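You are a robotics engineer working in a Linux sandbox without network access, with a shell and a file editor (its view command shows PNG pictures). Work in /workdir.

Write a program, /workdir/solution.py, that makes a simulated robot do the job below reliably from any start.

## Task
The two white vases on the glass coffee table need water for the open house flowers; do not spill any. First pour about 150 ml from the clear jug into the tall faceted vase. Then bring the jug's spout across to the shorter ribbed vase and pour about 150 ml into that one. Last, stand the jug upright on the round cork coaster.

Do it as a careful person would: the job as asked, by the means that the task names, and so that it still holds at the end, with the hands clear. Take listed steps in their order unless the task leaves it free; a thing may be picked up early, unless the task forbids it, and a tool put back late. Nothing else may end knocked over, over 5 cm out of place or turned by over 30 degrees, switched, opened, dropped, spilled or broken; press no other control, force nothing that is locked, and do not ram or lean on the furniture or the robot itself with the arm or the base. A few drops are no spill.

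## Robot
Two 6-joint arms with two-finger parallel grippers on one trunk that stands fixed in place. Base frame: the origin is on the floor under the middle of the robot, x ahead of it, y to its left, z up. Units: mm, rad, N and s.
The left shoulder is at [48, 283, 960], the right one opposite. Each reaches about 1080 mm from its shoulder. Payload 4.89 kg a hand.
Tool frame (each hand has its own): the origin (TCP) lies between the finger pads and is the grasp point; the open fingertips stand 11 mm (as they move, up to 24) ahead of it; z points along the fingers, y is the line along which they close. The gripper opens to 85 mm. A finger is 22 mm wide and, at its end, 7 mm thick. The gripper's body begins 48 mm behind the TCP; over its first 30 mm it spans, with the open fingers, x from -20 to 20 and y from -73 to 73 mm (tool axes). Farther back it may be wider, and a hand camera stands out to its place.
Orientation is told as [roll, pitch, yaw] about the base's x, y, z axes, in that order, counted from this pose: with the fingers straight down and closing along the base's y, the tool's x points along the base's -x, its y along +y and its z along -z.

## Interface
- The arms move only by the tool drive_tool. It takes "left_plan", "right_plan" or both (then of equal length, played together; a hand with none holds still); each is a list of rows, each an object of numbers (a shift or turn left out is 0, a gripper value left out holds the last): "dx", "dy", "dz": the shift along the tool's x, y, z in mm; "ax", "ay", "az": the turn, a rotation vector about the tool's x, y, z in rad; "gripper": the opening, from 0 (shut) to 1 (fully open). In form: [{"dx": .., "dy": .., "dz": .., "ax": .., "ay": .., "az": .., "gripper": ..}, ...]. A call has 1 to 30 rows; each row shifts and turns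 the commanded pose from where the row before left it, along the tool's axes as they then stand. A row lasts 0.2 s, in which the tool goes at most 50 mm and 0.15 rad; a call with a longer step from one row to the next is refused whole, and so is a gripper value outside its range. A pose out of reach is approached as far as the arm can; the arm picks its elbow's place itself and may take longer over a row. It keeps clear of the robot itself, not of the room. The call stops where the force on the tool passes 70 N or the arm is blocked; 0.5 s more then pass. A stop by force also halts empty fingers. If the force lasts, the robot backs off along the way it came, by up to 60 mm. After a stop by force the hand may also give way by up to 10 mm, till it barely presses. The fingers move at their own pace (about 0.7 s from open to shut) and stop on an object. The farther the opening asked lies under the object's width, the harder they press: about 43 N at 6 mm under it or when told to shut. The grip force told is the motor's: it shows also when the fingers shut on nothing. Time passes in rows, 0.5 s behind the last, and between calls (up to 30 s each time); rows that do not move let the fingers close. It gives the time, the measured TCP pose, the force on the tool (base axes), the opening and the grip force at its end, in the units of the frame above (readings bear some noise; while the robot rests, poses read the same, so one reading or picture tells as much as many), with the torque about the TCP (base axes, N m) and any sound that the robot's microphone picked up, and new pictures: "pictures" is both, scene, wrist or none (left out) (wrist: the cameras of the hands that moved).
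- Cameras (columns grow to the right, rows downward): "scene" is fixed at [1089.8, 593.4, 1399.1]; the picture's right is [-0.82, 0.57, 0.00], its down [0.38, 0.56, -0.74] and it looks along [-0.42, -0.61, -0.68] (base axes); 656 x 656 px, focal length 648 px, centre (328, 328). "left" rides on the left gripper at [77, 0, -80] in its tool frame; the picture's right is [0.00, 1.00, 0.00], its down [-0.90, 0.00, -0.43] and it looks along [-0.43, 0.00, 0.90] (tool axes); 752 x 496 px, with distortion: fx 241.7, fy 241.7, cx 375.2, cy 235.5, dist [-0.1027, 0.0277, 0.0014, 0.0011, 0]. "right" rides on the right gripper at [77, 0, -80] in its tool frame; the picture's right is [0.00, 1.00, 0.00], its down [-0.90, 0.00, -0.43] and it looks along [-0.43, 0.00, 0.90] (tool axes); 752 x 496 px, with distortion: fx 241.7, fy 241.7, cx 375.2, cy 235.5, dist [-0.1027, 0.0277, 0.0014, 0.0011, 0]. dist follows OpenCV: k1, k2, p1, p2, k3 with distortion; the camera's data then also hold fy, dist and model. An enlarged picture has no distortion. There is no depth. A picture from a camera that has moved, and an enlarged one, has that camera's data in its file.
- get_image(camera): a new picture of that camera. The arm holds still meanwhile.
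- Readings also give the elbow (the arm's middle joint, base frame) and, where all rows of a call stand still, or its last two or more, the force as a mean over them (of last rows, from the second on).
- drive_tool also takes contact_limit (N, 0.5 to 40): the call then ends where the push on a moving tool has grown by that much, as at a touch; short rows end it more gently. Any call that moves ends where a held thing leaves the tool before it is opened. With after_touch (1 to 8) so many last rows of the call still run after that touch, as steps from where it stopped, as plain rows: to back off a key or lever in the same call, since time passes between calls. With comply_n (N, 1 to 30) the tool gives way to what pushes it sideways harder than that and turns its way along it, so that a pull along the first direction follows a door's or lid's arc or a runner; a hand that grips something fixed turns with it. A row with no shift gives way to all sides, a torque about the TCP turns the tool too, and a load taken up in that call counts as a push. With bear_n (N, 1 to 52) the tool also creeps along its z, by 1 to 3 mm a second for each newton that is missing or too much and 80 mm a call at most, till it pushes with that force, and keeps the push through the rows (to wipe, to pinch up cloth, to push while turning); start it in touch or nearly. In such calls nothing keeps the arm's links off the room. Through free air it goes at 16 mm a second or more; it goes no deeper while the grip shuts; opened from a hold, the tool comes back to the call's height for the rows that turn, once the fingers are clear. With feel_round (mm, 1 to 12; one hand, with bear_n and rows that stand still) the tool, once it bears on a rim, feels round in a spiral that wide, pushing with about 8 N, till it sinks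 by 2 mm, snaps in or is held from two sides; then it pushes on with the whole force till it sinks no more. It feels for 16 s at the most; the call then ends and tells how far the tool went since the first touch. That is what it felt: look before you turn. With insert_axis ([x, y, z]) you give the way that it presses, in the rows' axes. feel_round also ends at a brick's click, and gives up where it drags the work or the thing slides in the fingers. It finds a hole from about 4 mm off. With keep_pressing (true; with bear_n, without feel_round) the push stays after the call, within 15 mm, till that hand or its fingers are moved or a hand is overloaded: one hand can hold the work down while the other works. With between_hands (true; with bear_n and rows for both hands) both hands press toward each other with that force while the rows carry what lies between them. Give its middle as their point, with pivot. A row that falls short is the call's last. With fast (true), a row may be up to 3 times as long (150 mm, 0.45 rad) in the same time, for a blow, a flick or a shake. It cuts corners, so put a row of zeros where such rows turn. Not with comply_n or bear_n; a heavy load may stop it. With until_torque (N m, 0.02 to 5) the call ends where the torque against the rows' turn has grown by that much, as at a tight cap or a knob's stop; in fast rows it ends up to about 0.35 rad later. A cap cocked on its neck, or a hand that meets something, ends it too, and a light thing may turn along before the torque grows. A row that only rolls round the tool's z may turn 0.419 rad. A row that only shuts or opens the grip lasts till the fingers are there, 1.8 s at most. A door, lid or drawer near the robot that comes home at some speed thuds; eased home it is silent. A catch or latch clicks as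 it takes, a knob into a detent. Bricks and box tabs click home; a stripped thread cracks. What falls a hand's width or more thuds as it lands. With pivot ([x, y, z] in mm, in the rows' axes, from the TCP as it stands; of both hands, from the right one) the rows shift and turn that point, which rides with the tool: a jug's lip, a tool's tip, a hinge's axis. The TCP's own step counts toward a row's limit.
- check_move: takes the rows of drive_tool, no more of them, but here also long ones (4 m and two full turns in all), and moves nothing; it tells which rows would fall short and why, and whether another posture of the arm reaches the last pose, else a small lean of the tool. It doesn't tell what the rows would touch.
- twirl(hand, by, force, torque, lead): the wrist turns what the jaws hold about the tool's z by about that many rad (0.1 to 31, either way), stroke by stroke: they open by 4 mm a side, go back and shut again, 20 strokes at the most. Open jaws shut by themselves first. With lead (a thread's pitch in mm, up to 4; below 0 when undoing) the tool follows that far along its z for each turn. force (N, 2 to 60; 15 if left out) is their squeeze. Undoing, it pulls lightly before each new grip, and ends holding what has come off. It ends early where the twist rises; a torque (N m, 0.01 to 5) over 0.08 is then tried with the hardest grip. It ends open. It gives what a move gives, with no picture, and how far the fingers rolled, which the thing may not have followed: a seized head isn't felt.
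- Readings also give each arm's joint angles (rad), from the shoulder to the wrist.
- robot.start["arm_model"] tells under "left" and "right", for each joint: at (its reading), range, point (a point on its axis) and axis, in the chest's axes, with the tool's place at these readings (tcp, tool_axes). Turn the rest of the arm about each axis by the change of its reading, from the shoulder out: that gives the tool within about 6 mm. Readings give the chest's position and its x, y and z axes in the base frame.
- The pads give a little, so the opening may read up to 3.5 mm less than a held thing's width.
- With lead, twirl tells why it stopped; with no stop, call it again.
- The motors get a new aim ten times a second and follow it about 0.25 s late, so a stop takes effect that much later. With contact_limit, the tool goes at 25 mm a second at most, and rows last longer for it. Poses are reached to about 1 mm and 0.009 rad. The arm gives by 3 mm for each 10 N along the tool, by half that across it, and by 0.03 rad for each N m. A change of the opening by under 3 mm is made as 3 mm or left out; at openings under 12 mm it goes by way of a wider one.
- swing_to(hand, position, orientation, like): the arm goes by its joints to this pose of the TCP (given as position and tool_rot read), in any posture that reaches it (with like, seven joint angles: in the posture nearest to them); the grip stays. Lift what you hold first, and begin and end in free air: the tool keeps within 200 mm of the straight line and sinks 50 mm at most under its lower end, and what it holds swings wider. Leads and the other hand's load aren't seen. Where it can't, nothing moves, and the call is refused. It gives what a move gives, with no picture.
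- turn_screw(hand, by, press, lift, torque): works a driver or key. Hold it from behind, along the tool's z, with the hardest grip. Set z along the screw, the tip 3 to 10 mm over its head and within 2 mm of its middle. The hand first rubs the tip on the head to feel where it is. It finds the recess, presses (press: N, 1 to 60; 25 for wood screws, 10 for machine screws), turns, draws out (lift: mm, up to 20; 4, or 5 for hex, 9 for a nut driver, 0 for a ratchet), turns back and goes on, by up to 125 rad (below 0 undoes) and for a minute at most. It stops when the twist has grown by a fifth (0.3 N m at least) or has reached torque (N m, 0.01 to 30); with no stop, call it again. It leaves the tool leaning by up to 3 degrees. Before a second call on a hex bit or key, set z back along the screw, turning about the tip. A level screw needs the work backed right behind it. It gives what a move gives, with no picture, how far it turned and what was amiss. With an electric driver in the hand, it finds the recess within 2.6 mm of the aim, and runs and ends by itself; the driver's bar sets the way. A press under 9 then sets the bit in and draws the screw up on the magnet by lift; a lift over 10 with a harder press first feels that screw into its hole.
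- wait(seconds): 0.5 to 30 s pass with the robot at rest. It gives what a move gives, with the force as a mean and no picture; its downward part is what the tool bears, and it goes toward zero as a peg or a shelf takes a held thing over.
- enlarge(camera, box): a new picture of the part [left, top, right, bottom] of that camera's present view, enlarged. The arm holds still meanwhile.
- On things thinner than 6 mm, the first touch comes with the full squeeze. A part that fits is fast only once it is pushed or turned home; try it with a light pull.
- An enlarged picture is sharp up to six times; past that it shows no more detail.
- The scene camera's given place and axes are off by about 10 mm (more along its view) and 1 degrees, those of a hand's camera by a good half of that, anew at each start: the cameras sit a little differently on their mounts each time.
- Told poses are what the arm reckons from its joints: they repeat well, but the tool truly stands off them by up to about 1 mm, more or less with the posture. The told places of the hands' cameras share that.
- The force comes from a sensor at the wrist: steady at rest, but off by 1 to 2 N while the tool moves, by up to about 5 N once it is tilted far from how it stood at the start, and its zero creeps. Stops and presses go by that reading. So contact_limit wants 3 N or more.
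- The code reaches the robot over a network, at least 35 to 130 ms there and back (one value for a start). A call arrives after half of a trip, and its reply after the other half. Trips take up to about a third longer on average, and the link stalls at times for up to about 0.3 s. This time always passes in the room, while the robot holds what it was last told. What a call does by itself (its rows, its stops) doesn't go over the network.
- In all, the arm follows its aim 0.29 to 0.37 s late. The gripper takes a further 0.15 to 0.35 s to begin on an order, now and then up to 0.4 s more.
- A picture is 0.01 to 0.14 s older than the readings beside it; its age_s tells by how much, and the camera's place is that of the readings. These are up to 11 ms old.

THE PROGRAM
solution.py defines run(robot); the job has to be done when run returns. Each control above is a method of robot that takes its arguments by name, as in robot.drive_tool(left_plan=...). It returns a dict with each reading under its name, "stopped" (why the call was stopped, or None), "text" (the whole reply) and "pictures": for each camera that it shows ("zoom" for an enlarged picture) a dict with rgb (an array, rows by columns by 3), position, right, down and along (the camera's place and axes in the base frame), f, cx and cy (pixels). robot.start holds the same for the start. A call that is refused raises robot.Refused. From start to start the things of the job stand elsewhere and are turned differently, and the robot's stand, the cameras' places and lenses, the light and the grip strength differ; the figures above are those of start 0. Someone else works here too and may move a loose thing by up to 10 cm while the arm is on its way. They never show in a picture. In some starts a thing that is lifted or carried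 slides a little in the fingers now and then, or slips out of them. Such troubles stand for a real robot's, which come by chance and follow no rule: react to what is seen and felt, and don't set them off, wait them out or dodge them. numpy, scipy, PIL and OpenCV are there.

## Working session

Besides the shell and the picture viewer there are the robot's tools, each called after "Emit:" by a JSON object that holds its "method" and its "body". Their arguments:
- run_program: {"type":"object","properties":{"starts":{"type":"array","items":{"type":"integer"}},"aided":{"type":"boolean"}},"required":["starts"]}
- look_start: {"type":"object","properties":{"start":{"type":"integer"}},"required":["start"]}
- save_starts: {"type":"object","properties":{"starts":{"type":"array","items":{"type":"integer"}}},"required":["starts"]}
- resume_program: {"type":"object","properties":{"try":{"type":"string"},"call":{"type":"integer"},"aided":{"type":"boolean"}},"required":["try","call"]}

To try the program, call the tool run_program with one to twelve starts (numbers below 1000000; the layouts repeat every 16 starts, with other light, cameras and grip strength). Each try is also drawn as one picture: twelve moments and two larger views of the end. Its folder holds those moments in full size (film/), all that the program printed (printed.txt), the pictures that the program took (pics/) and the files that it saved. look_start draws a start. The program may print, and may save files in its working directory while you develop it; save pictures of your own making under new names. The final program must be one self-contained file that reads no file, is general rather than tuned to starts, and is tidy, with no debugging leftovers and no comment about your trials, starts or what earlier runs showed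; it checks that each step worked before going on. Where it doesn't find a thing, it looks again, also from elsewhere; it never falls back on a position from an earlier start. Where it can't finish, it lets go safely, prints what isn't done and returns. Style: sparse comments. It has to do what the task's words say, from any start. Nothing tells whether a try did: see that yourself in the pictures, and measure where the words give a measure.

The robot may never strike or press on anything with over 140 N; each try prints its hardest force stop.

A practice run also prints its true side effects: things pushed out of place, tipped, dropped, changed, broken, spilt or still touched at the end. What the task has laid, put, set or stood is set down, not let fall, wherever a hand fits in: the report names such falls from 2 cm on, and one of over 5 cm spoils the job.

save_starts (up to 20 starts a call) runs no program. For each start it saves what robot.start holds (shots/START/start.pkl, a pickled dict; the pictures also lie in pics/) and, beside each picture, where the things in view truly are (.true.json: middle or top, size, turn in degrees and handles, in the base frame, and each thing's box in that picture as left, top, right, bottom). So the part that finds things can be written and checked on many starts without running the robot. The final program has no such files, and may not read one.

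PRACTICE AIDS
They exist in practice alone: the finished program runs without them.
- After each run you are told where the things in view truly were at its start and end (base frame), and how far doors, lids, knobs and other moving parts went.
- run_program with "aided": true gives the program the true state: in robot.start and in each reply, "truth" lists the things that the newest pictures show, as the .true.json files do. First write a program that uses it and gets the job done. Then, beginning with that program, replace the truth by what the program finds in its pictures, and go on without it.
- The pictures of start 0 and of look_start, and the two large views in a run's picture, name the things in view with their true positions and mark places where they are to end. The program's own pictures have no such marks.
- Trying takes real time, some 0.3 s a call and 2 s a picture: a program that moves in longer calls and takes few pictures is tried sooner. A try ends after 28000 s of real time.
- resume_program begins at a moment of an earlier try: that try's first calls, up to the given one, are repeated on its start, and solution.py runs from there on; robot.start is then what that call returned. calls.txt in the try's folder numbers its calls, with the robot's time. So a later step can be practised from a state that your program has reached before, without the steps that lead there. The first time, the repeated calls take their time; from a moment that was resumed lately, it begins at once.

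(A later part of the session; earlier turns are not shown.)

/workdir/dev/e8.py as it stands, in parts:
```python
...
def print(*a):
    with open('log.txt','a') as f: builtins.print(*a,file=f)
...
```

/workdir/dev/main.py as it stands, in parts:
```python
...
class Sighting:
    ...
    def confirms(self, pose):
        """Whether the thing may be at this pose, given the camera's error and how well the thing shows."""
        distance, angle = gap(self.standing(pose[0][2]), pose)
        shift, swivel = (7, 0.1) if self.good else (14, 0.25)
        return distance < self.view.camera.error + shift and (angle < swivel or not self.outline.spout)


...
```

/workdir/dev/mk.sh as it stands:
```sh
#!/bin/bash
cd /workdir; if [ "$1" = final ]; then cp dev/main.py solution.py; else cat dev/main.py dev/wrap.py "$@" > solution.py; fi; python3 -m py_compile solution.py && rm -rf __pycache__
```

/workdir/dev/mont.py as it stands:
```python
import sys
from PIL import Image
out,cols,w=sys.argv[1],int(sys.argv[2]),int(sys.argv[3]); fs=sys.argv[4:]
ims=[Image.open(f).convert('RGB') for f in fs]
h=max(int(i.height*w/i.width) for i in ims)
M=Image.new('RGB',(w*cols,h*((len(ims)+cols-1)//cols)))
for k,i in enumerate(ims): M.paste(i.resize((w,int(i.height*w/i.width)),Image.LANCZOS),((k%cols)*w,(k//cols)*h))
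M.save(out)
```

```bash
cd /workdir
awk 'length>120{print FILENAME": "FNR": "length}' dev/main.py; python3 -m pyflakes dev/main.py 2>&1 | head; sed -n '145,290p;500,610p' dev/main.py
```

```text
python3.13: No module named pyflakes
def fit_maps(view, outline, grid, cell, headings):
    """How well the outline fits the picture's edges, for each heading and each place of a flat grid."""
    def slope_of(image):
        slope = np.array(np.gradient(image))
        x, y = slope / (np.hypot(*slope) + 0.01)
        # Glass may be darker or brighter than its ground, so there the slope's sign is dropped.
        return np.array([x * x - y * y, 2 * x * y] if outline.look == "line" else [x, y])

    seen = slope_of(view.sample(outline.look, grid)) * view.shows(grid)
    half = int((outline.radius + outline.spout) / cell) + 5
    offset = np.tensordot([cell, 1j * cell], np.mgrid[-half:half + 1, -half:half + 1], 1)
    maps = []
    for heading in headings:
        outside = np.abs(offset) - outline.radius_at(np.angle(offset * np.exp(-1j * heading)))
        band = np.exp(-(outside / 2) ** 2)
        kernels = slope_of(outside) * band / band.sum()
        maps.append(sum(cv2.filter2D(s, -1, k) for s, k in zip(seen, kernels)))
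    return np.array(maps)


def candidates(views, outline, near, reach, cell, swivel=np.pi):
    """The likeliest poses of the outline in the plane of the pose near, with the views' votes added up."""
    offsets = np.mgrid[-reach:reach:cell, -reach:reach:cell]
    grid = near[0] + np.stack(offsets, -1) @ near[1][:, :2].T
    headings = np.arange(-swivel, swivel, 0.15) if outline.spout else [0]
    maps = np.array([fit_maps(view, outline, grid, cell, headings) for view in views])
    slack = cv2.getStructuringElement(cv2.MORPH_ELLIPSE, (11, 11))
    votes = sum(cv2.dilate(m, slack) + 0.2 * m for m in maps.max(1))
    for _ in range(5):
        row, column = np.unravel_index(votes.argmax(), votes.shape)
        votes[np.linalg.norm(grid - grid[row, column], axis=-1) < 30] = -9
        yield grid[row, column], near[1] @ about_z(headings[maps[:, :, row, column].sum(0).argmax()])


class Sighting:
    """An outline traced in one view, and the pose that fits it best.

    spread tells how far the shift and the turn of the supposed pose may be off.
    """

    def __init__(self, view, outline, pose, spread):
        self.view, self.outline, self.pose = view, outline, pose

        def changed(x):
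            return pose[0] + (x * spread)[:3], turn((x * spread)[3:]) @ pose[1]

        x = np.zeros(6)
        for reach in (3, 2, 1.8):
            self.trace(reach)
            x = least_squares(lambda x: np.r_[self.misses(changed(x)), 0.3 * x], x,
                              loss="cauchy", f_scale=reach / 4).x
            self.pose = changed(x)
        self.used[self.used] = np.abs(self.misses(self.pose)) < 0.75
        self.quality = self.used.mean()
        self.good = self.quality > 0.77

    def trace(self, reach):
        position, rotation = self.pose
        view, look = self.view, self.outline.look
        points = position + self.outline.points @ rotation.T
        along = self.outline.tangents @ rotation.T
        across = unit(np.cross(along, view.eye - points))
        offsets = np.arange(-reach - 4, reach + 4, 0.1)
        profile = view.sample(look, points[:, None] + offsets[:, None] * across[:, None])
        response = 10 * gaussian_filter1d(profile, 4, order=1)
        if look == "line":  # an edge on either side, of any sign
            response = gaussian_filter1d(np.sqrt(np.abs(np.roll(response, 12, 1) * np.roll(response, -12, 1))), 5)
        response[:, np.abs(offsets) > reach] = 0
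        self.used = (response.max(1) > 0.02) & view.shows(points)
        found = points + offsets[response.argmax(1), None] * across
        self.pixels = view.project(found)
        normal = unit((view.project(found + along) - self.pixels)[:, ::-1] * [1, -1] + 1e-9)
        pixels_per_mm = np.abs((normal * (view.project(found + across) - self.pixels)).sum(1, keepdims=True))
        self.across = normal / (pixels_per_mm + 1e-3)

    def misses(self, pose):
        """How far, in mm, the outline at this pose passes from each traced point."""
        pixels = self.view.project(pose[0] + self.outline.points @ pose[1].T)
        return ((pixels - self.pixels) * self.across).sum(1)[self.used]

    def standing(self, z):
        """The upright pose at this height on the line of sight."""
        ray = self.pose[0] - self.view.eye
        return self.view.eye + ray * (z - self.view.eye[2]) / ray[2], about_z(heading_of(self.pose[1]))

    def confirms(self, pose):
        """Whether the thing may be at this pose, given the camera's error and how well the thing shows."""
        distance, angle = gap(self.standing(pose[0][2]), pose)
        shift, swivel = (7, 0.1) if self.good else (14, 0.25)
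        return distance < self.view.camera.error + shift and (angle < swivel or not self.outline.spout)


class Camera:
    def __init__(self, robot, name, error, turn_error):
        self.robot, self.name, self.error = robot, name, error
        self.mount = np.zeros(6)
        self.spread = np.repeat([error, turn_error], 3)
        self.wide = View(robot.start["pictures"][name], self)

    def look(self):
        self.wide = View(self.robot.get_image(camera=self.name)["pictures"][self.name], self)

    def enlarged(self, middle, reach):
        corners = self.wide.project(middle + np.array(list(product((-reach, reach), (-reach, reach), (0,)))))
        low, high = np.clip([corners.min(0), corners.max(0)], 0, self.wide.size)
        if not self.wide.shows(middle) or np.min(high - low) < 12:
            return None
        reply = self.robot.enlarge(camera=self.name, box=[int(v) for v in (*low, *high)])
        return View(reply["pictures"]["zoom"], self)

    def sight(self, outline, near, reach, held=False):
        """A sighting of the nearly upright thing within reach of the pose near, or None."""
        tilt, swivel = (0.05, 0.45) if held else (0.01, np.pi)
        view = self.enlarged(near[0], reach + outline.radius + outline.spout)
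        if view is None:
            return None
        best, quality = None, 0.6
        for pose in candidates([view], outline, near, reach + 70, 1.5, swivel):
            seen = Sighting(view, outline, pose, [5, 5, 8, tilt, tilt, 0.05])
            off = seen.pose[0] - near[0]
            if seen.quality > quality and abs(off[2]) < min(reach, 35) and np.hypot(*off[:2]) < 1.3 * reach:
                best, quality = seen, seen.quality
                if best.good:
                    break
        return best


def calibrate(cameras, found):
    """Fits the cameras' mounts to all sightings; gives the things' poses and the worst mismatch."""
    first = 6 * len(cameras)
    guesses = {outline: seen[0].standing(outline.z) for outline, seen in found.items()}

    def unpack(x):
        for camera, mount in zip(cameras, x[:first].reshape(-1, 6)):
            camera.mount = mount * camera.spread
        return {outline: (pose[0] + shift[:3], about_z(0.02 * shift[3]) @ pose[1])
                for (outline, pose), shift in zip(guesses.items(), x[first:].reshape(-1, 4))}

    def misses(poses):
        return [sighting.misses(poses[outline]) for outline in found for sighting in found[outline]]

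    def residuals(x):
        shifts = x[first:].reshape(-1, 4)
        return np.concatenate([x[:first], shifts[:, 2], 0.01 * shifts[:, 3], 0.25 * np.concatenate(misses(unpack(x)))])

class Job:
    def __init__(self, robot):
        self.hand, self.watcher = Arm(robot, "left"), Arm(robot, "right")
        self.scene = Camera(robot, "scene", 12.0, 0.017)
        self.places = {}
        self.hold = None  # the tool's pose in the jug's frame, while it is held
        self.dry_tilt = 55.0  # degrees at which nothing runs out yet

    # ---- looking

    def survey(self):
        """Finds all things and calibrates the cameras on them."""
        hands = [self.hand.camera, self.watcher.camera]
        for _ in range(3):
            found = {}
            for number, (left, right) in enumerate(zip(LEFT_VIEWS, RIGHT_VIEWS)):
                self.watcher.look_from(*right)
                self.hand.look_from(*left)
                for thing in THINGS:
                    self.collect(thing, hands, found)
                if number and len(found) == len(THINGS):
                    break
            missing = " and the ".join(thing.name for thing in THINGS if thing not in found)
            if not missing:
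                self.places, mismatch = calibrate(hands + [self.scene], found)
                if mismatch < 2.5:
                    return
            for camera in hands + [self.scene]:
                camera.mount = np.zeros(6)
        raise Trouble(f"could not find the {missing}" if missing else "the views of the table do not agree")

    def collect(self, thing, hands, found):
        known = found.get(thing, [])
        cameras = hands if any(s.view.camera is self.scene for s in known) else hands + [self.scene]
        if known:
            places = [known[0].standing(thing.z)]
        else:
            places = candidates([camera.wide for camera in hands], thing, raised(TABLE, thing.height), 600, 2.0)
        for place in places:
            seen = [camera.sight(thing, place, 7 * camera.error) for camera in cameras]
            seen = known + [s for s in seen if s and s.good]
            if len(seen) > 1:
                found[thing] = seen
                return

    def glance(self, thing, near, held=False):
        """Good sightings of the thing that agree, the surest first; else weak ones that confirm the pose near."""
        for reach in (25, 60 if held else 130):
            seen = [camera.sight(thing, near, reach, held) for camera in (self.watcher.camera, self.scene)]
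            good = [s for s in seen if s and s.good]
            expected = good[0].standing(near[0][2]) if good else near
            seen = [s for s in good or seen if s and s.confirms(expected)]
            if seen:
                return seen
        return []

    def search(self, thing, near, held=False):
        """Like glance, but from other viewpoints too while the thing is not seen well."""
        seen = self.glance(thing, near, held)
        for eye, _, top in RIGHT_VIEWS[1:] + RIGHT_VIEWS[:1]:
            if seen and seen[0].good:
                break
            if self.watcher.reaches([camera_pose(eye, near[0], top)], self.watcher.joints):
                self.watcher.look_from(eye, near[0], top)
                seen = self.glance(thing, near, held) or seen
        return seen

    def has_moved(self, thing, may_be_hidden=False):
        """Looks at a standing thing again and notes its new place, if it has one."""
        old = self.places[thing]
        seen = self.glance(thing, old) if may_be_hidden else self.search(thing, old)
        if not seen and not may_be_hidden:
            raise Trouble(f"lost sight of the {thing.name}")
        if not seen or seen[0].confirms(old):
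            return False
        self.places[thing] = seen[0].standing(old[0][2])
        return True

    def look_closely(self):
        """Refines the standing jug's place, if possible by the camera of the hand that is to take it."""
        self.hand.camera.look()
        old = self.places[JUG]
        for camera in (self.hand.camera, self.watcher.camera):
            seen = camera.sight(JUG, old, 25)
            if seen and seen.good and gap(old, seen.pose)[1] < 0.3:
                new = seen.standing(old[0][2])
                self.places[JUG] = between(new, old)(4 / max(gap(old, new)[0], 8))
                return

    def check_hold(self):
        """Sees how the upright jug sits in the hand, and tells whether that is fit for pouring."""
        seen = self.search(JUG, self.jug, held=True)
        if seen and seen[0].good:
            rotation = mean_pose([s.pose for s in seen])[1]
            # One view tells depth poorly: take the point nearest to the lines of sight and to the hand's word.
            weights, points = [np.eye(3) / 10 ** 2], [self.hand.pose[0] - rotation @ self.hold[0]]
            for sighting in seen:
                ray = unit(sighting.pose[0] - sighting.view.eye)
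                weights.append((np.eye(3) - np.outer(ray, ray)) / sighting.view.camera.error ** 2)
                points.append(sighting.pose[0])
            position = np.linalg.solve(sum(weights), sum(w @ p for w, p in zip(weights, points)))
            self.hold = compose(inverse((position, rotation)), self.hand.pose)
        return bool(seen) and np.all(gap(self.hold, IN_HANDLE) < [20, 0.17])

    # ---- the jug in the hand

    @property
    def jug(self):
        return compose(self.hand.pose, inverse(self.hold))
```

```bash
cd /workdir && sed -i 's/self\.across/self.normals/g' dev/main.py && dev/mk.sh
```

```text
(no output)
```

Emit:
{"method": "run_program", "body": {"starts": [150,151,152,153,154,155,157,159,160,162,163,164]}}

```text
start 150: the program ran to its end; ended at 314 s after 255 calls; force stops 0; side effects: none; picture: runs/028_start150/film.png
truly, at the start (base frame, mm): water jug middle [599.0, 156.0, 565.0], turned -90.0 degrees; tall faceted vase middle [886.0, 137.0, 603.0], turned -90.0 degrees; ribbed vase middle [791.0, 26.0, 561.0], turned -90.0 degrees; coaster top [569.0, -40.0, 466.0], turned -90.0 degrees; boxwood sprigs middle [877.0, 396.0, 648.0], turned to 0.0 degrees (shut -10.0, open 10.0); wire star middle [859.0, -245.0, 600.0], turned -90.0 degrees
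truly, at the end (base frame, mm): water jug middle [553.0, -57.0, 571.0], turned -135.0 degrees; tall faceted vase middle [886.0, 137.0, 603.0], turned -90.0 degrees; ribbed vase middle [791.0, 26.0, 561.0], turned -90.0 degrees
truly, parts that move: boxwood sprigs turns from -10 (shut) to 10 (open) degrees: 0 at the start, 0 to 0.2 on the way, 0.2 at the end
Poured about 147 ml into the tall faceted vase.
Poured about 150 ml into the ribbed vase.
The jug stands on the coaster.

start 151: the program ran to its end; ended at 402 s after 306 calls; force stops 0; side effects: none; picture: runs/028_start151/film.png
truly, at the start (base frame, mm): water jug middle [778.0, 315.0, 565.0], turned -17.0 degrees; tall faceted vase middle [1045.0, 82.0, 603.0], turned -168.0 degrees; ribbed vase middle [918.0, -67.0, 561.0], turned -179.0 degrees; coaster top [698.0, -184.0, 466.0], turned 114.0 degrees
truly, at the end (base frame, mm): water jug middle [685.0, -203.0, 571.0], turned -125.0 degrees; tall faceted vase middle [1045.0, 82.0, 603.0], turned -168.0 degrees; ribbed vase middle [918.0, -67.0, 561.0], turned -179.0 degrees; coaster middle [698.0, -183.0, 463.0], turned 114.0 degrees
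truly, parts that move: boxwood sprigs turns from -10 (shut) to 10 (open) degrees: 0 at the start, 0 to 0.2 on the way, 0.2 at the end
Poured about 154 ml into the tall faceted vase.
Poured about 151 ml into the ribbed vase.
The jug stands on the coaster.

start 152: the program ran to its end; ended at 305 s after 252 calls; force stops 0; side effects: none; picture: runs/028_start152/film.png
truly, at the start (base frame, mm): water jug middle [715.0, 206.0, 565.0], turned -90.0 degrees; tall faceted vase middle [1002.0, 187.0, 603.0], turned -90.0 degrees; ribbed vase middle [907.0, 76.0, 561.0], turned -90.0 degrees; coaster top [680.0, -20.0, 466.0], turned 180.0 degrees
truly, at the end (base frame, mm): water jug middle [669.0, -40.0, 571.0], turned -125.0 degrees; tall faceted vase middle [1002.0, 187.0, 603.0], turned -90.0 degrees; ribbed vase middle [907.0, 76.0, 561.0], turned -90.0 degrees; coaster middle [680.0, -20.0, 463.0], turned 180.0 degrees
truly, parts that move: boxwood sprigs turns from -10 (shut) to 10 (open) degrees: 0 at the start, 0 to 0.2 on the way, 0.2 at the end
Poured about 150 ml into the tall faceted vase.
Poured about 157 ml into the ribbed vase.
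The jug stands on the coaster.

start 153: the program ran to its end; ended at 303 s after 251 calls; force stops 0; side effects: none; picture: runs/028_start153/film.png
truly, at the start (base frame, mm): water jug middle [730.0, 292.0, 565.0], turned -90.0 degrees; tall faceted vase middle [1017.0, 273.0, 603.0], turned -90.0 degrees; ribbed vase middle [922.0, 162.0, 561.0], turned -90.0 degrees; coaster top [695.0, -18.0, 466.0], turned 3.0 degrees
truly, at the end (base frame, mm): water jug middle [683.0, -38.0, 571.0], turned -125.0 degrees; tall faceted vase middle [1017.0, 273.0, 603.0], turned -90.0 degrees; ribbed vase middle [922.0, 162.0, 561.0], turned -90.0 degrees; coaster middle [695.0, -17.0, 463.0], turned 3.0 degrees
truly, parts that move: boxwood sprigs turns from -10 (shut) to 10 (open) degrees: 0 at the start, 0 to 0.2 on the way, 0.2 at the end
Poured about 148 ml into the tall faceted vase.
Poured about 150 ml into the ribbed vase.
The jug stands on the coaster.

start 154: the program ran to its end; ended at 314 s after 253 calls; force stops 0; side effects: none; picture: runs/028_start154/film.png
truly, at the start (base frame, mm): water jug middle [581.0, 206.0, 565.0], turned -90.0 degrees; tall faceted vase middle [868.0, 187.0, 603.0], turned -90.0 degrees; ribbed vase middle [773.0, 76.0, 561.0], turned -90.0 degrees; coaster top [553.0, 22.0, 466.0], turned 99.0 degrees
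truly, at the end (base frame, mm): water jug middle [536.0, 6.0, 571.0], turned -134.0 degrees; tall faceted vase middle [868.0, 187.0, 603.0], turned -90.0 degrees; ribbed vase middle [773.0, 76.0, 561.0], turned -90.0 degrees
truly, parts that move: boxwood sprigs turns from -10 (shut) to 10 (open) degrees: 0 at the start, 0 to 0.2 on the way, 0.2 at the end
Poured about 148 ml into the tall faceted vase.
Poured about 148 ml into the ribbed vase.
The jug stands on the coaster.

start 155: the program ran to its end; ended at 318 s after 264 calls; force stops 0; side effects: none; picture: runs/028_start155/film.png
truly, at the start (base frame, mm): water jug middle [730.0, 328.0, 565.0], turned -90.0 degrees; tall faceted vase middle [1017.0, 309.0, 603.0], turned -90.0 degrees; ribbed vase middle [922.0, 198.0, 561.0], turned -90.0 degrees; coaster top [706.0, 92.0, 466.0], turned -180.0 degrees
truly, at the end (base frame, mm): water jug middle [695.0, 72.0, 571.0], turned -125.0 degrees; tall faceted vase middle [1017.0, 309.0, 603.0], turned -90.0 degrees; ribbed vase middle [922.0, 198.0, 561.0], turned -90.0 degrees; coaster middle [707.0, 93.0, 463.0], turned 180.0 degrees
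truly, parts that move: boxwood sprigs turns from -10 (shut) to 10 (open) degrees: 0 at the start, 0 to 0.2 on the way, 0.2 at the end
Poured about 153 ml into the tall faceted vase.
Poured about 146 ml into the ribbed vase.
The jug stands on the coaster.

start 157: the program ran to its end; ended at 320 s after 260 calls; force stops 0; side effects: none; picture: runs/028_start157/film.png
truly, at the start (base frame, mm): water jug middle [752.0, 391.0, 565.0], turned -106.0 degrees; tall faceted vase middle [1017.0, 138.0, 603.0], turned -90.0 degrees; ribbed vase middle [922.0, 27.0, 561.0], turned -90.0 degrees; coaster top [709.0, -57.0, 466.0], turned 3.0 degrees
truly, at the end (base frame, mm): water jug middle [695.0, -77.0, 571.0], turned -125.0 degrees; tall faceted vase middle [1017.0, 138.0, 603.0], turned -90.0 degrees; ribbed vase middle [922.0, 27.0, 561.0], turned -90.0 degrees
truly, parts that move: boxwood sprigs turns from -10 (shut) to 10 (open) degrees: 0 at the start, 0 to 0.2 on the way, 0.2 at the end
Poured about 150 ml into the tall faceted vase.
Poured about 150 ml into the ribbed vase.
The jug stands on the coaster.

start 159: the program ran to its end; ended at 366 s after 286 calls; force stops 0; side effects: none; picture: runs/028_start159/film.png
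truly, at the start (base frame, mm): water jug middle [639.0, 256.0, 565.0], turned -90.0 degrees; tall faceted vase middle [937.0, 264.0, 603.0], turned 176.0 degrees; ribbed vase middle [831.0, 126.0, 561.0], turned -90.0 degrees; coaster top [609.0, 60.0, 466.0], turned -90.0 degrees
truly, at the end (base frame, mm): water jug middle [596.0, 37.0, 571.0], turned -126.0 degrees; tall faceted vase middle [937.0, 264.0, 603.0], turned 176.0 degrees; ribbed vase middle [831.0, 126.0, 561.0], turned -90.0 degrees; coaster middle [610.0, 60.0, 463.0], turned -90.0 degrees
truly, parts that move: boxwood sprigs turns from -10 (shut) to 10 (open) degrees: 0 at the start, 0 to 0.2 on the way, 0.2 at the end
Poured about 147 ml into the tall faceted vase.
Poured about 148 ml into the ribbed vase.
The jug stands on the coaster.

start 160: the program ran to its end; ended at 350 s after 278 calls; force stops 0; side effects: none; picture: runs/028_start160/film.png
truly, at the start (base frame, mm): water jug middle [696.0, 327.0, 565.0], turned 97.0 degrees; tall faceted vase middle [1017.0, 91.0, 603.0], turned -90.0 degrees; ribbed vase middle [987.0, -44.0, 561.0], turned -91.0 degrees; coaster top [717.0, 78.0, 466.0], turned 179.0 degrees
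truly, at the end (base frame, mm): water jug middle [703.0, 56.0, 571.0], turned -125.0 degrees; tall faceted vase middle [1017.0, 91.0, 603.0], turned -90.0 degrees; ribbed vase middle [987.0, -44.0, 561.0], turned -91.0 degrees; coaster top [718.0, 78.0, 466.0], turned 179.0 degrees; coaster middle [718.0, 78.0, 463.0], turned 179.0 degrees
truly, parts that move: boxwood sprigs turns from -10 (shut) to 10 (open) degrees: 0 at the start, 0 to 0.2 on the way, 0.2 at the end
Poured about 150 ml into the tall faceted vase.
Poured about 149 ml into the ribbed vase.
The jug stands on the coaster.

start 162: the program ran to its end; ended at 312 s after 242 calls; force stops 0; side effects: none; picture: runs/028_start162/film.png
truly, at the start (base frame, mm): water jug middle [780.0, 324.0, 565.0], turned -90.0 degrees; tall faceted vase middle [1067.0, 305.0, 603.0], turned -90.0 degrees; ribbed vase middle [972.0, 194.0, 561.0], turned -90.0 degrees; coaster top [750.0, 85.0, 466.0], turned 5.0 degrees
truly, at the end (base frame, mm): water jug middle [735.0, 66.0, 571.0], turned -126.0 degrees; tall faceted vase middle [1067.0, 305.0, 603.0], turned -90.0 degrees; ribbed vase middle [972.0, 194.0, 561.0], turned -90.0 degrees
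truly, parts that move: boxwood sprigs turns from -10 (shut) to 10 (open) degrees: 0 at the start, 0 to 0.2 on the way, 0.2 at the end
Poured about 146 ml into the tall faceted vase.
Poured about 151 ml into the ribbed vase.
The jug stands on the coaster.

start 163: the program ran to its end; ended at 374 s after 292 calls; force stops 0; side effects: none; picture: runs/028_start163/film.png
truly, at the start (base frame, mm): water jug middle [601.0, 449.0, 565.0], turned 102.0 degrees; tall faceted vase middle [924.0, 157.0, 603.0], turned 6.0 degrees; ribbed vase middle [773.0, 76.0, 561.0], turned -90.0 degrees; coaster top [555.0, 28.0, 466.0], turned 17.0 degrees
truly, at the end (base frame, mm): water jug middle [540.0, 14.0, 571.0], turned -135.0 degrees; tall faceted vase middle [924.0, 157.0, 603.0], turned 6.0 degrees; ribbed vase middle [773.0, 76.0, 561.0], turned -90.0 degrees
truly, parts that move: boxwood sprigs turns from -10 (shut) to 10 (open) degrees: 0 at the start, 0 to 0.2 on the way, 0.2 at the end
Poured about 149 ml into the tall faceted vase.
Poured about 149 ml into the ribbed vase.
The jug stands on the coaster.

start 164: the program ran to its end; ended at 345 s after 268 calls; force stops 0; side effects: none; picture: runs/028_start164/film.png
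truly, at the start (base frame, mm): water jug middle [706.0, 233.0, 565.0], turned 6.0 degrees; tall faceted vase middle [1017.0, 13.0, 603.0], turned -90.0 degrees; ribbed vase middle [922.0, -98.0, 561.0], turned -90.0 degrees; coaster top [708.0, -285.0, 466.0], turned -177.0 degrees
truly, at the end (base frame, mm): water jug middle [696.0, -303.0, 571.0], turned -125.0 degrees; tall faceted vase middle [1017.0, 13.0, 603.0], turned -90.0 degrees; ribbed vase middle [922.0, -98.0, 561.0], turned -90.0 degrees; coaster top [708.0, -285.0, 466.0], turned -177.0 degrees
truly, parts that move: boxwood sprigs turns from -10 (shut) to 10 (open) degrees: 0 at the start, 0 to 0.2 on the way, 0.2 at the end
Poured about 150 ml into the tall faceted vase.
Poured about 149 ml into the ribbed vase.
The jug stands on the coaster.
```

```bash
cd /workdir; python3 dev/mont.py /tmp/m.png 8 190 runs/028_*/snap?_scene.png; ls runs/028_*/snap?_scene.png | wc -l; grep -E "MOVED|GAVE|Trace" runs/028_*/log.txt; for d in runs/028_*; do echo "$d: $(grep -c stopped $d/log.txt) stops; $(grep '^ w' $d/log.txt | awk '{t=$4; if(p>100 && $6<p-50) printf "[%s %s+-%s] ", lt, p, sd; p=$6; lt=t; sd=$8} END{printf "[%s %s+-%s]", lt,p,sd}')"; done
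```

```text
24
runs/028_start150: 1 stops; [74.60 138.7+-5.5] [79.01 147.3+-6.1]
runs/028_start151: 1 stops; [76.85 150.9+-5.5] [82.36 146.3+-6.1]
runs/028_start152: 1 stops; [70.81 146.9+-5.6] [77.08 145.5+-5.7]
runs/028_start153: 1 stops; [69.79 146.3+-5.5] [75.64 146.4+-5.5]
runs/028_start154: 1 stops; [70.77 145.7+-5.7] [75.71 146.9+-5.8]
runs/028_start155: 1 stops; [74.94 148.7+-5.6] [81.75 135.3+-5.4]
runs/028_start157: 1 stops; [72.66 147.4+-5.9] [77.90 147.1+-5.7]
runs/028_start159: 1 stops; [76.32 135.5+-4.7] [81.73 145.9+-5.8]
runs/028_start160: 1 stops; [74.35 147.4+-5.6] [79.25 144.1+-5.5]
runs/028_start162: 1 stops; [71.19 129.1+-5.6] [75.41 147.6+-5.6]
runs/028_start163: 1 stops; [76.38 146.2+-5.5] [81.31 138.4+-5.8]
runs/028_start164: 1 stops; [74.86 144.4+-5.7] [79.64 145.6+-6.4]
```

View /tmp/m.png

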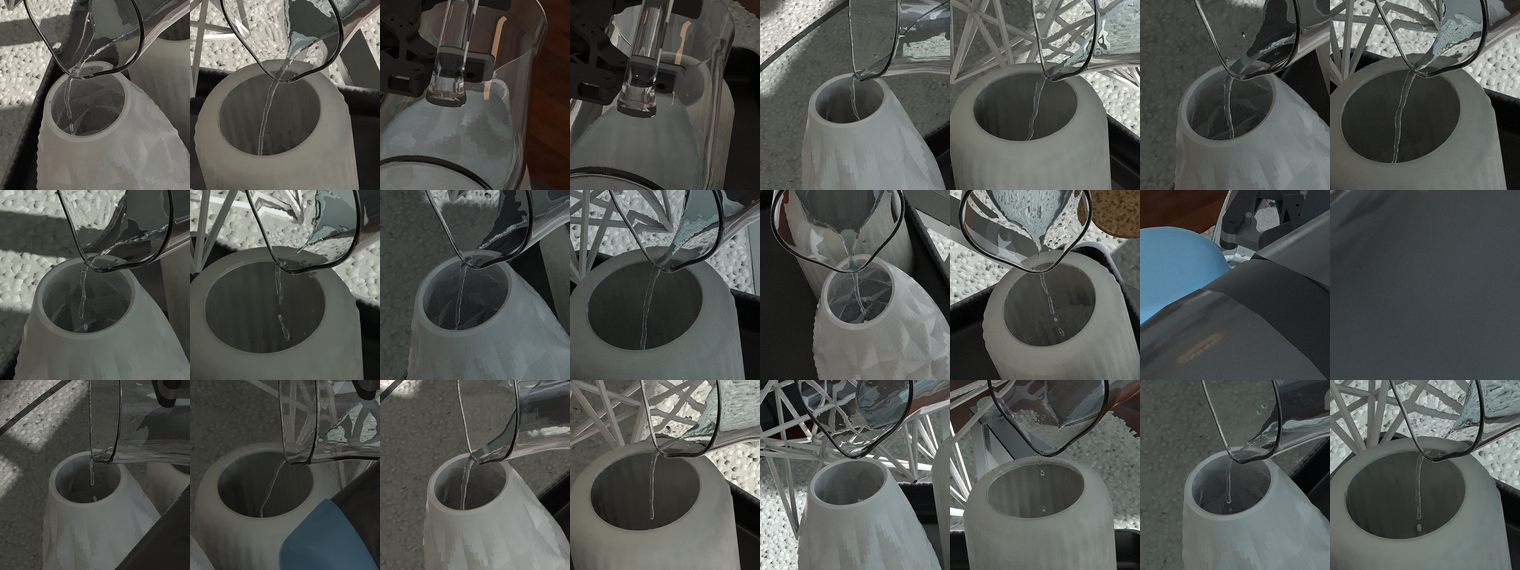

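```bash
cd /workdir && python3 dev/mont.py /tmp/m.png 4 380 runs/028_start{151,159,163}/snap?_right.png runs/028_start163/snap?_scene.png; grep '^ w' runs/028_start163/log.txt | sed -n '1,200p' | awk 'NR%3==0' | cut -c1-80 | head -70
```

```text
 w 149.2 tilt 58.23 poured 0.0 +- 0.8 above -398.5 [1726. 1363.] 73.2
 w 168.4 tilt 63.64 poured 0.0 +- 0.2 above -307.1 [1724. 1373.] 73.2
 w 187.7 tilt 68.69 poured 0.0 +- 0.3 above -223.0 [1738. 1361.] 73.2
 w 198.4 tilt 72.40 poured 20.1 +- 4.8 above 17.4 [1695. 1353.] 73.2
 w 202.6 tilt 72.97 poured 39.8 +- 4.7 above 21.2 [1735. 1331.] 73.2
 w 205.8 tilt 72.97 poured 50.0 +- 5.0 above 11.0 [1725. 1319.] 73.2
 w 210.3 tilt 75.33 poured 88.7 +- 5.2 above 39.2 [1646. 1276.] 73.2
 w 213.4 tilt 75.33 poured 109.5 +- 5.3 above 18.4 [1627. 1257.] 73.2
 w 217.7 tilt 76.38 poured 139.8 +- 5.5 above 20.2 [1622. 1229.] 73.2
 w 255.9 tilt 62.49 poured 0.0 +- 1.7 above -311.7 [1572. 1215.] 73.7
 w 275.1 tilt 68.66 poured 0.0 +- 0.3 above -224.3 [1594. 1225.] 73.7
 w 294.3 tilt 73.39 poured 0.0 +- 0.2 above -151.8 [1616. 1230.] 73.7
 w 303.9 tilt 77.08 poured 35.0 +- 5.2 above 32.2 [1539. 1168.] 73.7
 w 307.1 tilt 77.08 poured 53.8 +- 5.3 above 15.7 [1519. 1163.] 73.7
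 w 311.6 tilt 78.27 poured 77.1 +- 5.5 above 18.6 [1531. 1148.] 73.7
 w 315.9 tilt 79.70 poured 99.8 +- 5.5 above 34.3 [1473. 1113.] 73.7
 w 319.1 tilt 79.70 poured 118.2 +- 5.7 above 16.2 [1455. 1100.] 73.7
```

View /tmp/m.png

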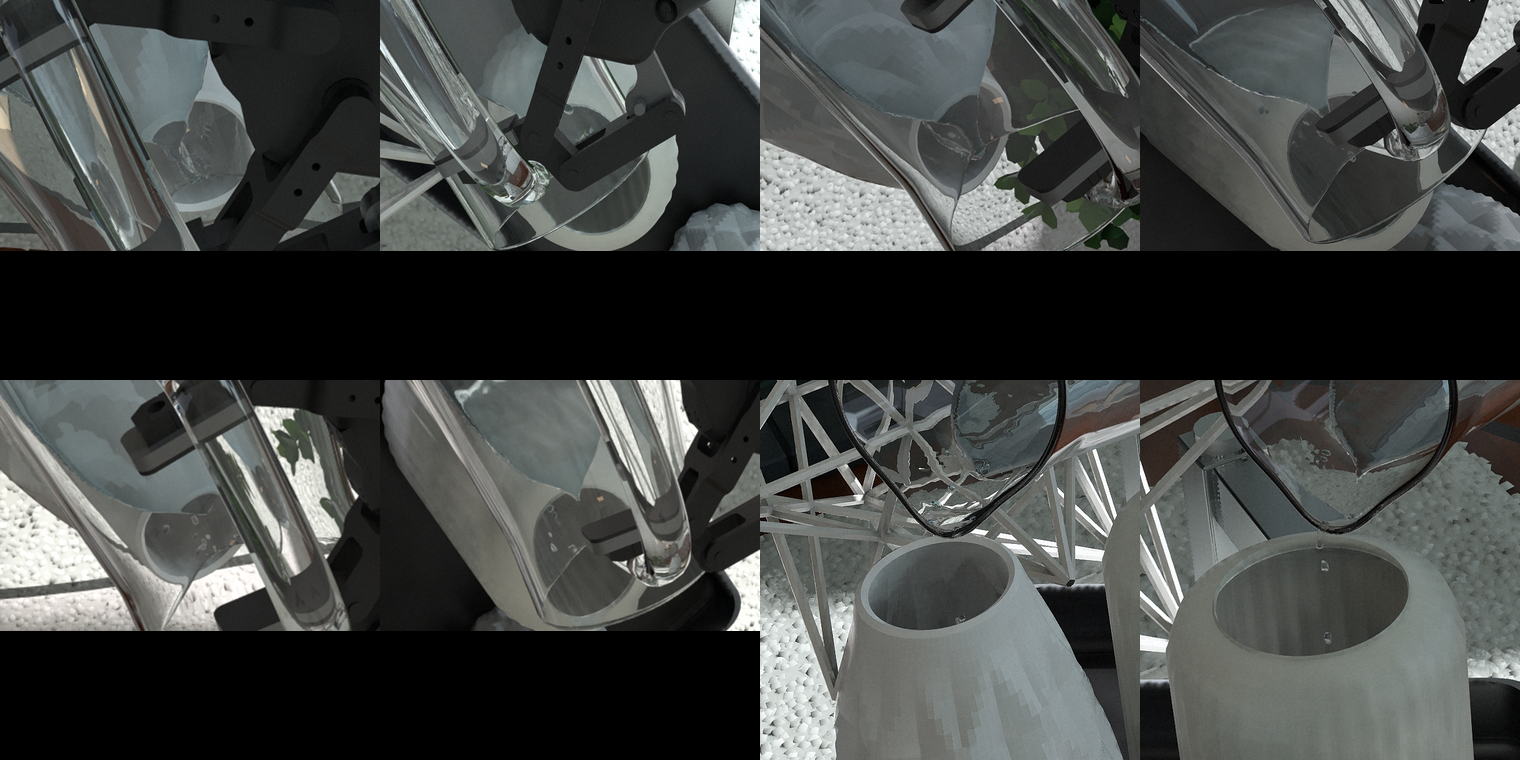

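```bash
cd /workdir && dev/mk.sh final && cp dev/main.py dev/main_v2.py && python3 - <<'E'
import ast,re
s=open('solution.py').read(); t=ast.parse(s)
names=[n.name for n in ast.walk(t) if isinstance(n,(ast.FunctionDef,ast.ClassDef))]+[a.asname or a.name for n in ast.walk(t) if isinstance(n,(ast.Import,ast.ImportFrom)) for a in n.names]
names+=[n.id for n in ast.walk(t) if isinstance(n,ast.Name) and isinstance(n.ctx,ast.Store)]+[n.attr for n in ast.walk(t) if isinstance(n,ast.Attribute) and isinstance(n.ctx,ast.Store)]
print('used once:',[n for n in set(names) if len(re.findall(r'\b'+n+r'\b',s))<2])
print(re.findall(r'open\(|truth|pickle|imwrite',s), len(s.splitlines()))
E
grep -n "#" solution.py; sed -n '605,720p;785,880p' solution.py
```

```text
used once: []
[] 869
16:CARRY_Z = 990.0  # of the jug's rim; its foot then clears everything on the table
17:CLEAR_Z = 840.0  # of the empty hand
19:FULL_TILT = 88.0  # degrees at which the jug runs empty
26:# ---------------------------------------------------------------- geometry
86:# ---------------------------------------------------------------- seeing
152:        # Glass may be darker or brighter than its ground, so there the slope's sign is dropped.
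212:        if look == "line":  # an edge on either side, of any sign
296:# ---------------------------------------------------------------- moving
299:SENSOR_BEHIND = 141.0  # from the TCP to the wrist's force sensor
413:# ---------------------------------------------------------------- measuring
454:        self.above_lip += self.scatter(50, chance=0.001)  # the jug may pivot or slide in the hand
470:        gone = self.poured + np.outer([0, 0.3], flow(self.above_lip))  # the moment is read 0.3 s later
483:# ---------------------------------------------------------------- the job
485:# In the jug's frame: the origin is the middle of the rim, x points to the spout.
489:THROUGH_HANDLE = np.array([-74.0, -12.0, -72.0]), IN_HANDLE[1]  # where the loop is widest
491:SIDEWAYS = np.array([0.3, 0.7, 2.0, 1.3, -1.9, -1.5])  # the posture with wrist travel for pouring
493:# Eye, target and the picture's top.
506:        self.hold = None  # the tool's pose in the jug's frame, while it is held
507:        self.dry_tilt = 55.0  # degrees at which nothing runs out yet
509:    # ---- looking
595:            # One view tells depth poorly: take the point nearest to the lines of sight and to the hand's word.
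605:    # ---- the jug in the hand
694:    # ---- pouring
761:            poured += 1.1 * flow(above_lip)  # it runs on that long before the spout is up
778:    # ---- setting down
    # ---- the jug in the hand

    @property
    def jug(self):
        return compose(self.hand.pose, inverse(self.hold))

    @property
    def jug_tilt(self):
        return np.degrees(np.arccos(self.jug[1][2, 2]))

    def bring(self, jug, **options):
        return self.hand.move(compose(jug, self.hold), **{"step": 22, "angle": 0.06, **options})

    def lift(self):
        position, rotation = self.jug
        self.bring((np.r_[position[:2], CARRY_Z], about_z(heading_of(rotation))))

    def can_take(self, jug):
        grasp = compose(jug, IN_HANDLE)
        way = [raised(backed(grasp, 80), 250), backed(grasp, 80), grasp, raised(grasp, CARRY_Z - JUG.z)]
        return np.radians(25) < heading_of(jug[1]) < np.radians(135) and self.hand.reaches(way, SIDEWAYS)

    def turn_jug(self):
        """Spins the jug on the table by its handle, round the side away from the vases."""
        position, rotation = self.places[JUG]
        start = (heading_of(rotation) + np.radians(120)) % (2 * np.pi) - np.radians(120)
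        ends = sorted(np.radians([45, 55, 65, 75, 85, 95, 105]), key=lambda end: abs(end - start))
        for end, side in product([*ends, *np.radians([112, 119, 126])], (1.0, -1.0)):
            pinch = ON_HANDLE, axes(-UP, np.array([side, 0, 0]))

            def way(s):
                return compose((position, about_z(start + s * (end - start))), pinch)

            poses = [raised(way(0), 180)] + [way(s) for s in np.linspace(0, 1, 12)] + [raised(way(1), 180)]
            takes = all(self.can_take((position, about_z(end + error))) for error in (-0.06, 0.06))
            if takes and self.hand.reaches(poses, self.hand.home):
                break
        else:
            raise Trouble("the jug's handle is out of reach")
        self.hand.swing(poses[0], self.hand.home)
        self.hand.grip(55)
        if self.has_moved(JUG):
            return
        if self.hand.move(way(0), contact_limit=6) and 12 < self.hand.grip(0) < 28:
            self.hand.follow(way, step=8, angle=0.07, contact_limit=30)
            spun = compose(self.hand.pose, inverse(pinch))
            self.places[JUG] = position, about_z(heading_of(spun[1]))
        self.withdraw()
        self.has_moved(JUG)

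    def take_jug(self):
        """One attempt to spread the fingers inside the handle and raise the jug a little."""
        above = raised(backed(compose(self.places[JUG], IN_HANDLE), 80), 250)
        self.hand.swing(above, SIDEWAYS)
        self.hand.grip(14)
        if self.has_moved(JUG):
            return False
        self.look_closely()
        entry, grasp = compose(self.places[JUG], THROUGH_HANDLE), compose(self.places[JUG], IN_HANDLE)
        if not self.hand.move(backed(entry, 80), contact_limit=8) or self.has_moved(JUG):
            self.hand.move(above)
        else:
            if self.hand.move(entry, step=10, contact_limit=5) and not self.has_moved(JUG):
                self.hand.move(grasp, step=4)
                if 64 < self.hand.grip(85) < 83 and self.comes_up(grasp):
                    return True
            self.withdraw()
        self.has_moved(JUG)
        return False

    def comes_up(self, grasp):
        empty = self.hand.load()
        if self.hand.move(raised(grasp, 40), step=4, contact_limit=35) and self.hand.load() - empty > 4:
            self.hold = IN_HANDLE
            return True
        self.hand.move(grasp, step=4, contact_limit=10)
        return False

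    def pick_up(self):
        for _ in range(8):
            if not self.can_take(self.places[JUG]):
                self.turn_jug()
            elif self.take_jug():
                if self.check_hold():
                    self.lift()
                    return
                self.let_go(self.places[JUG])
        raise Trouble("could not get hold of the jug")

    # ---- pouring

    def pouring(self, vase, heading, tilt):
        """The jug's pose at this tilt (degrees) on its way from upright to over the vase's mouth."""
        tilts = [0, 30, 55, 66]
        back = np.interp(tilt, tilts, [120, 60, vase.radius - 14, vase.radius - 18])
        over = np.interp(tilt, tilts, [165, 128, 58, 19])
        rotation = about_z(heading) @ turn([0, np.radians(tilt), 0])
        return self.places[vase][0] + about_z(heading) @ [-back, 0, over] - rotation @ LIP, rotation

    def tilt(self, vase, heading, start, end, angle=0.05):
        self.hand.follow(lambda s: compose(self.pouring(vase, heading, start + s * (end - start)), self.hold),
                         step=18, angle=angle)

    def pouring_heading(self, vase, other):
        """A heading of the spout that the arm can pour with, clear of the other vase."""
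        for heading in np.radians([40, 50, 30, 60, 20, 70, 10, 80, 0, 90]):
            jugs = [self.pouring(vase, heading, tilt) for tilt in (0, 30, 55, 70, FULL_TILT + 1)]
            tools = [compose(jug, self.hold) for jug in jugs]
            body = [jug[0] - depth * jug[1][:, 2] for jug in jugs for depth in (30, 100, 160)]
            body += [backed(tool, by)[0] for tool in tools for by in (0, 80, 160, 240, 320)]
            offsets = np.array(body) - self.places[other][0]
            room = np.hypot(np.maximum(np.hypot(*offsets.T[:2]) - 50, 0), np.maximum(offsets[:, 2], 0))
            if room.min() > 78 and self.hand.reaches(tools, self.hand.joints):
                return heading
        raise Trouble(f"found no way to pour into the {vase.name}")

            if self.hand.reaches(way, self.hand.joints):
                return jug
        raise Trouble("the place for the jug is out of reach")

    def withdraw(self):
        """Frees the fingers from the handle, whether they pinch it or are spread in it, and goes up."""
        pinching = self.hand.pose[1][2, 2] < -0.7
        self.hand.grip(35 if pinching else 14)
        if self.hold is not None:
            clear, self.hold = compose(self.jug, THROUGH_HANDLE), None
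            self.hand.move((clear[0], self.hand.pose[1]), step=4, contact_limit=8)
        if self.hand.pose[0][2] < CLEAR_Z:
            self.hand.move(backed(self.hand.pose, 80), step=12)
            position, rotation = self.hand.pose
            self.hand.move((np.r_[position[:2], CLEAR_Z], rotation))

    def let_go(self, jug):
        """Lowers the jug till it stands, takes the hand away and looks where the jug is."""
        hanging = self.hand.load()
        for height, step, limit in ((12, 22, 10), (-12, 1.2, 7), (-12, 1.2, 7)):
            touched = not self.bring(raised(jug, height), step=step, contact_limit=limit)
            if touched and hanging - self.hand.load() > 4:
                break
        else:
            raise Trouble("felt nothing under the jug")
        self.places[JUG] = jug
        self.withdraw()
        self.has_moved(JUG)

    def put_back(self):
        self.lift()
        rim, rotation = self.places[JUG]
        jug = self.standing_pose(rim - JUG.height * UP, heading_of(rotation))
        self.bring(raised(jug, CARRY_Z - jug[0][2]))
        self.bring(raised(jug, 80))
        self.let_go(jug)

    def stand_on_coaster(self):
        for _ in range(6):
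            if self.hold is None:
                self.pick_up()
            jug = self.standing_pose(self.places[COASTER][0])
            self.bring(raised(jug, CARRY_Z - jug[0][2]))
            if self.has_moved(COASTER):
                continue
            self.bring(raised(jug, 130))
            self.check_hold()
            self.bring(raised(jug, 60))
            if self.has_moved(COASTER, may_be_hidden=True):
                self.lift()
                continue
            self.let_go(jug)
            self.has_moved(COASTER, may_be_hidden=True)
            if np.hypot(*(self.places[JUG][0] - self.places[COASTER][0])[:2]) < 25:
                return
        raise Trouble("could not get the jug onto the middle of the coaster")

    def give_up(self):
        if self.hold is None or self.hand.reading("opening") > 83:
            self.hold = None
            self.withdraw()
            return
        if self.jug_tilt > 20:
            self.bring(compose(raised(self.jug, 70), (np.zeros(3), turn([0, -0.3, 0]))))
        self.put_back()


def run(robot):
    job = Job(robot)
    steps = [("find the things on the table", job.survey),
             ("pick up the jug", job.pick_up),
             (f"pour into the {TALL.name}", lambda: job.pour(TALL, RIBBED)),
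             (f"pour into the {RIBBED.name}", lambda: job.pour(RIBBED, TALL)),
             ("stand the jug on the coaster", job.stand_on_coaster)]
    try:
        while steps:
            steps[0][1]()
            steps.pop(0)
        print("The jug stands on the coaster.")
    except (Trouble, robot.Refused) as trouble:
        print(f"Stopped: {trouble}. Not done: {'; '.join(name for name, _ in steps)}.")
        try:
            job.give_up()
        except (Trouble, robot.Refused) as trouble:
            print(f"Could not let go and get clear: {trouble}.")
```

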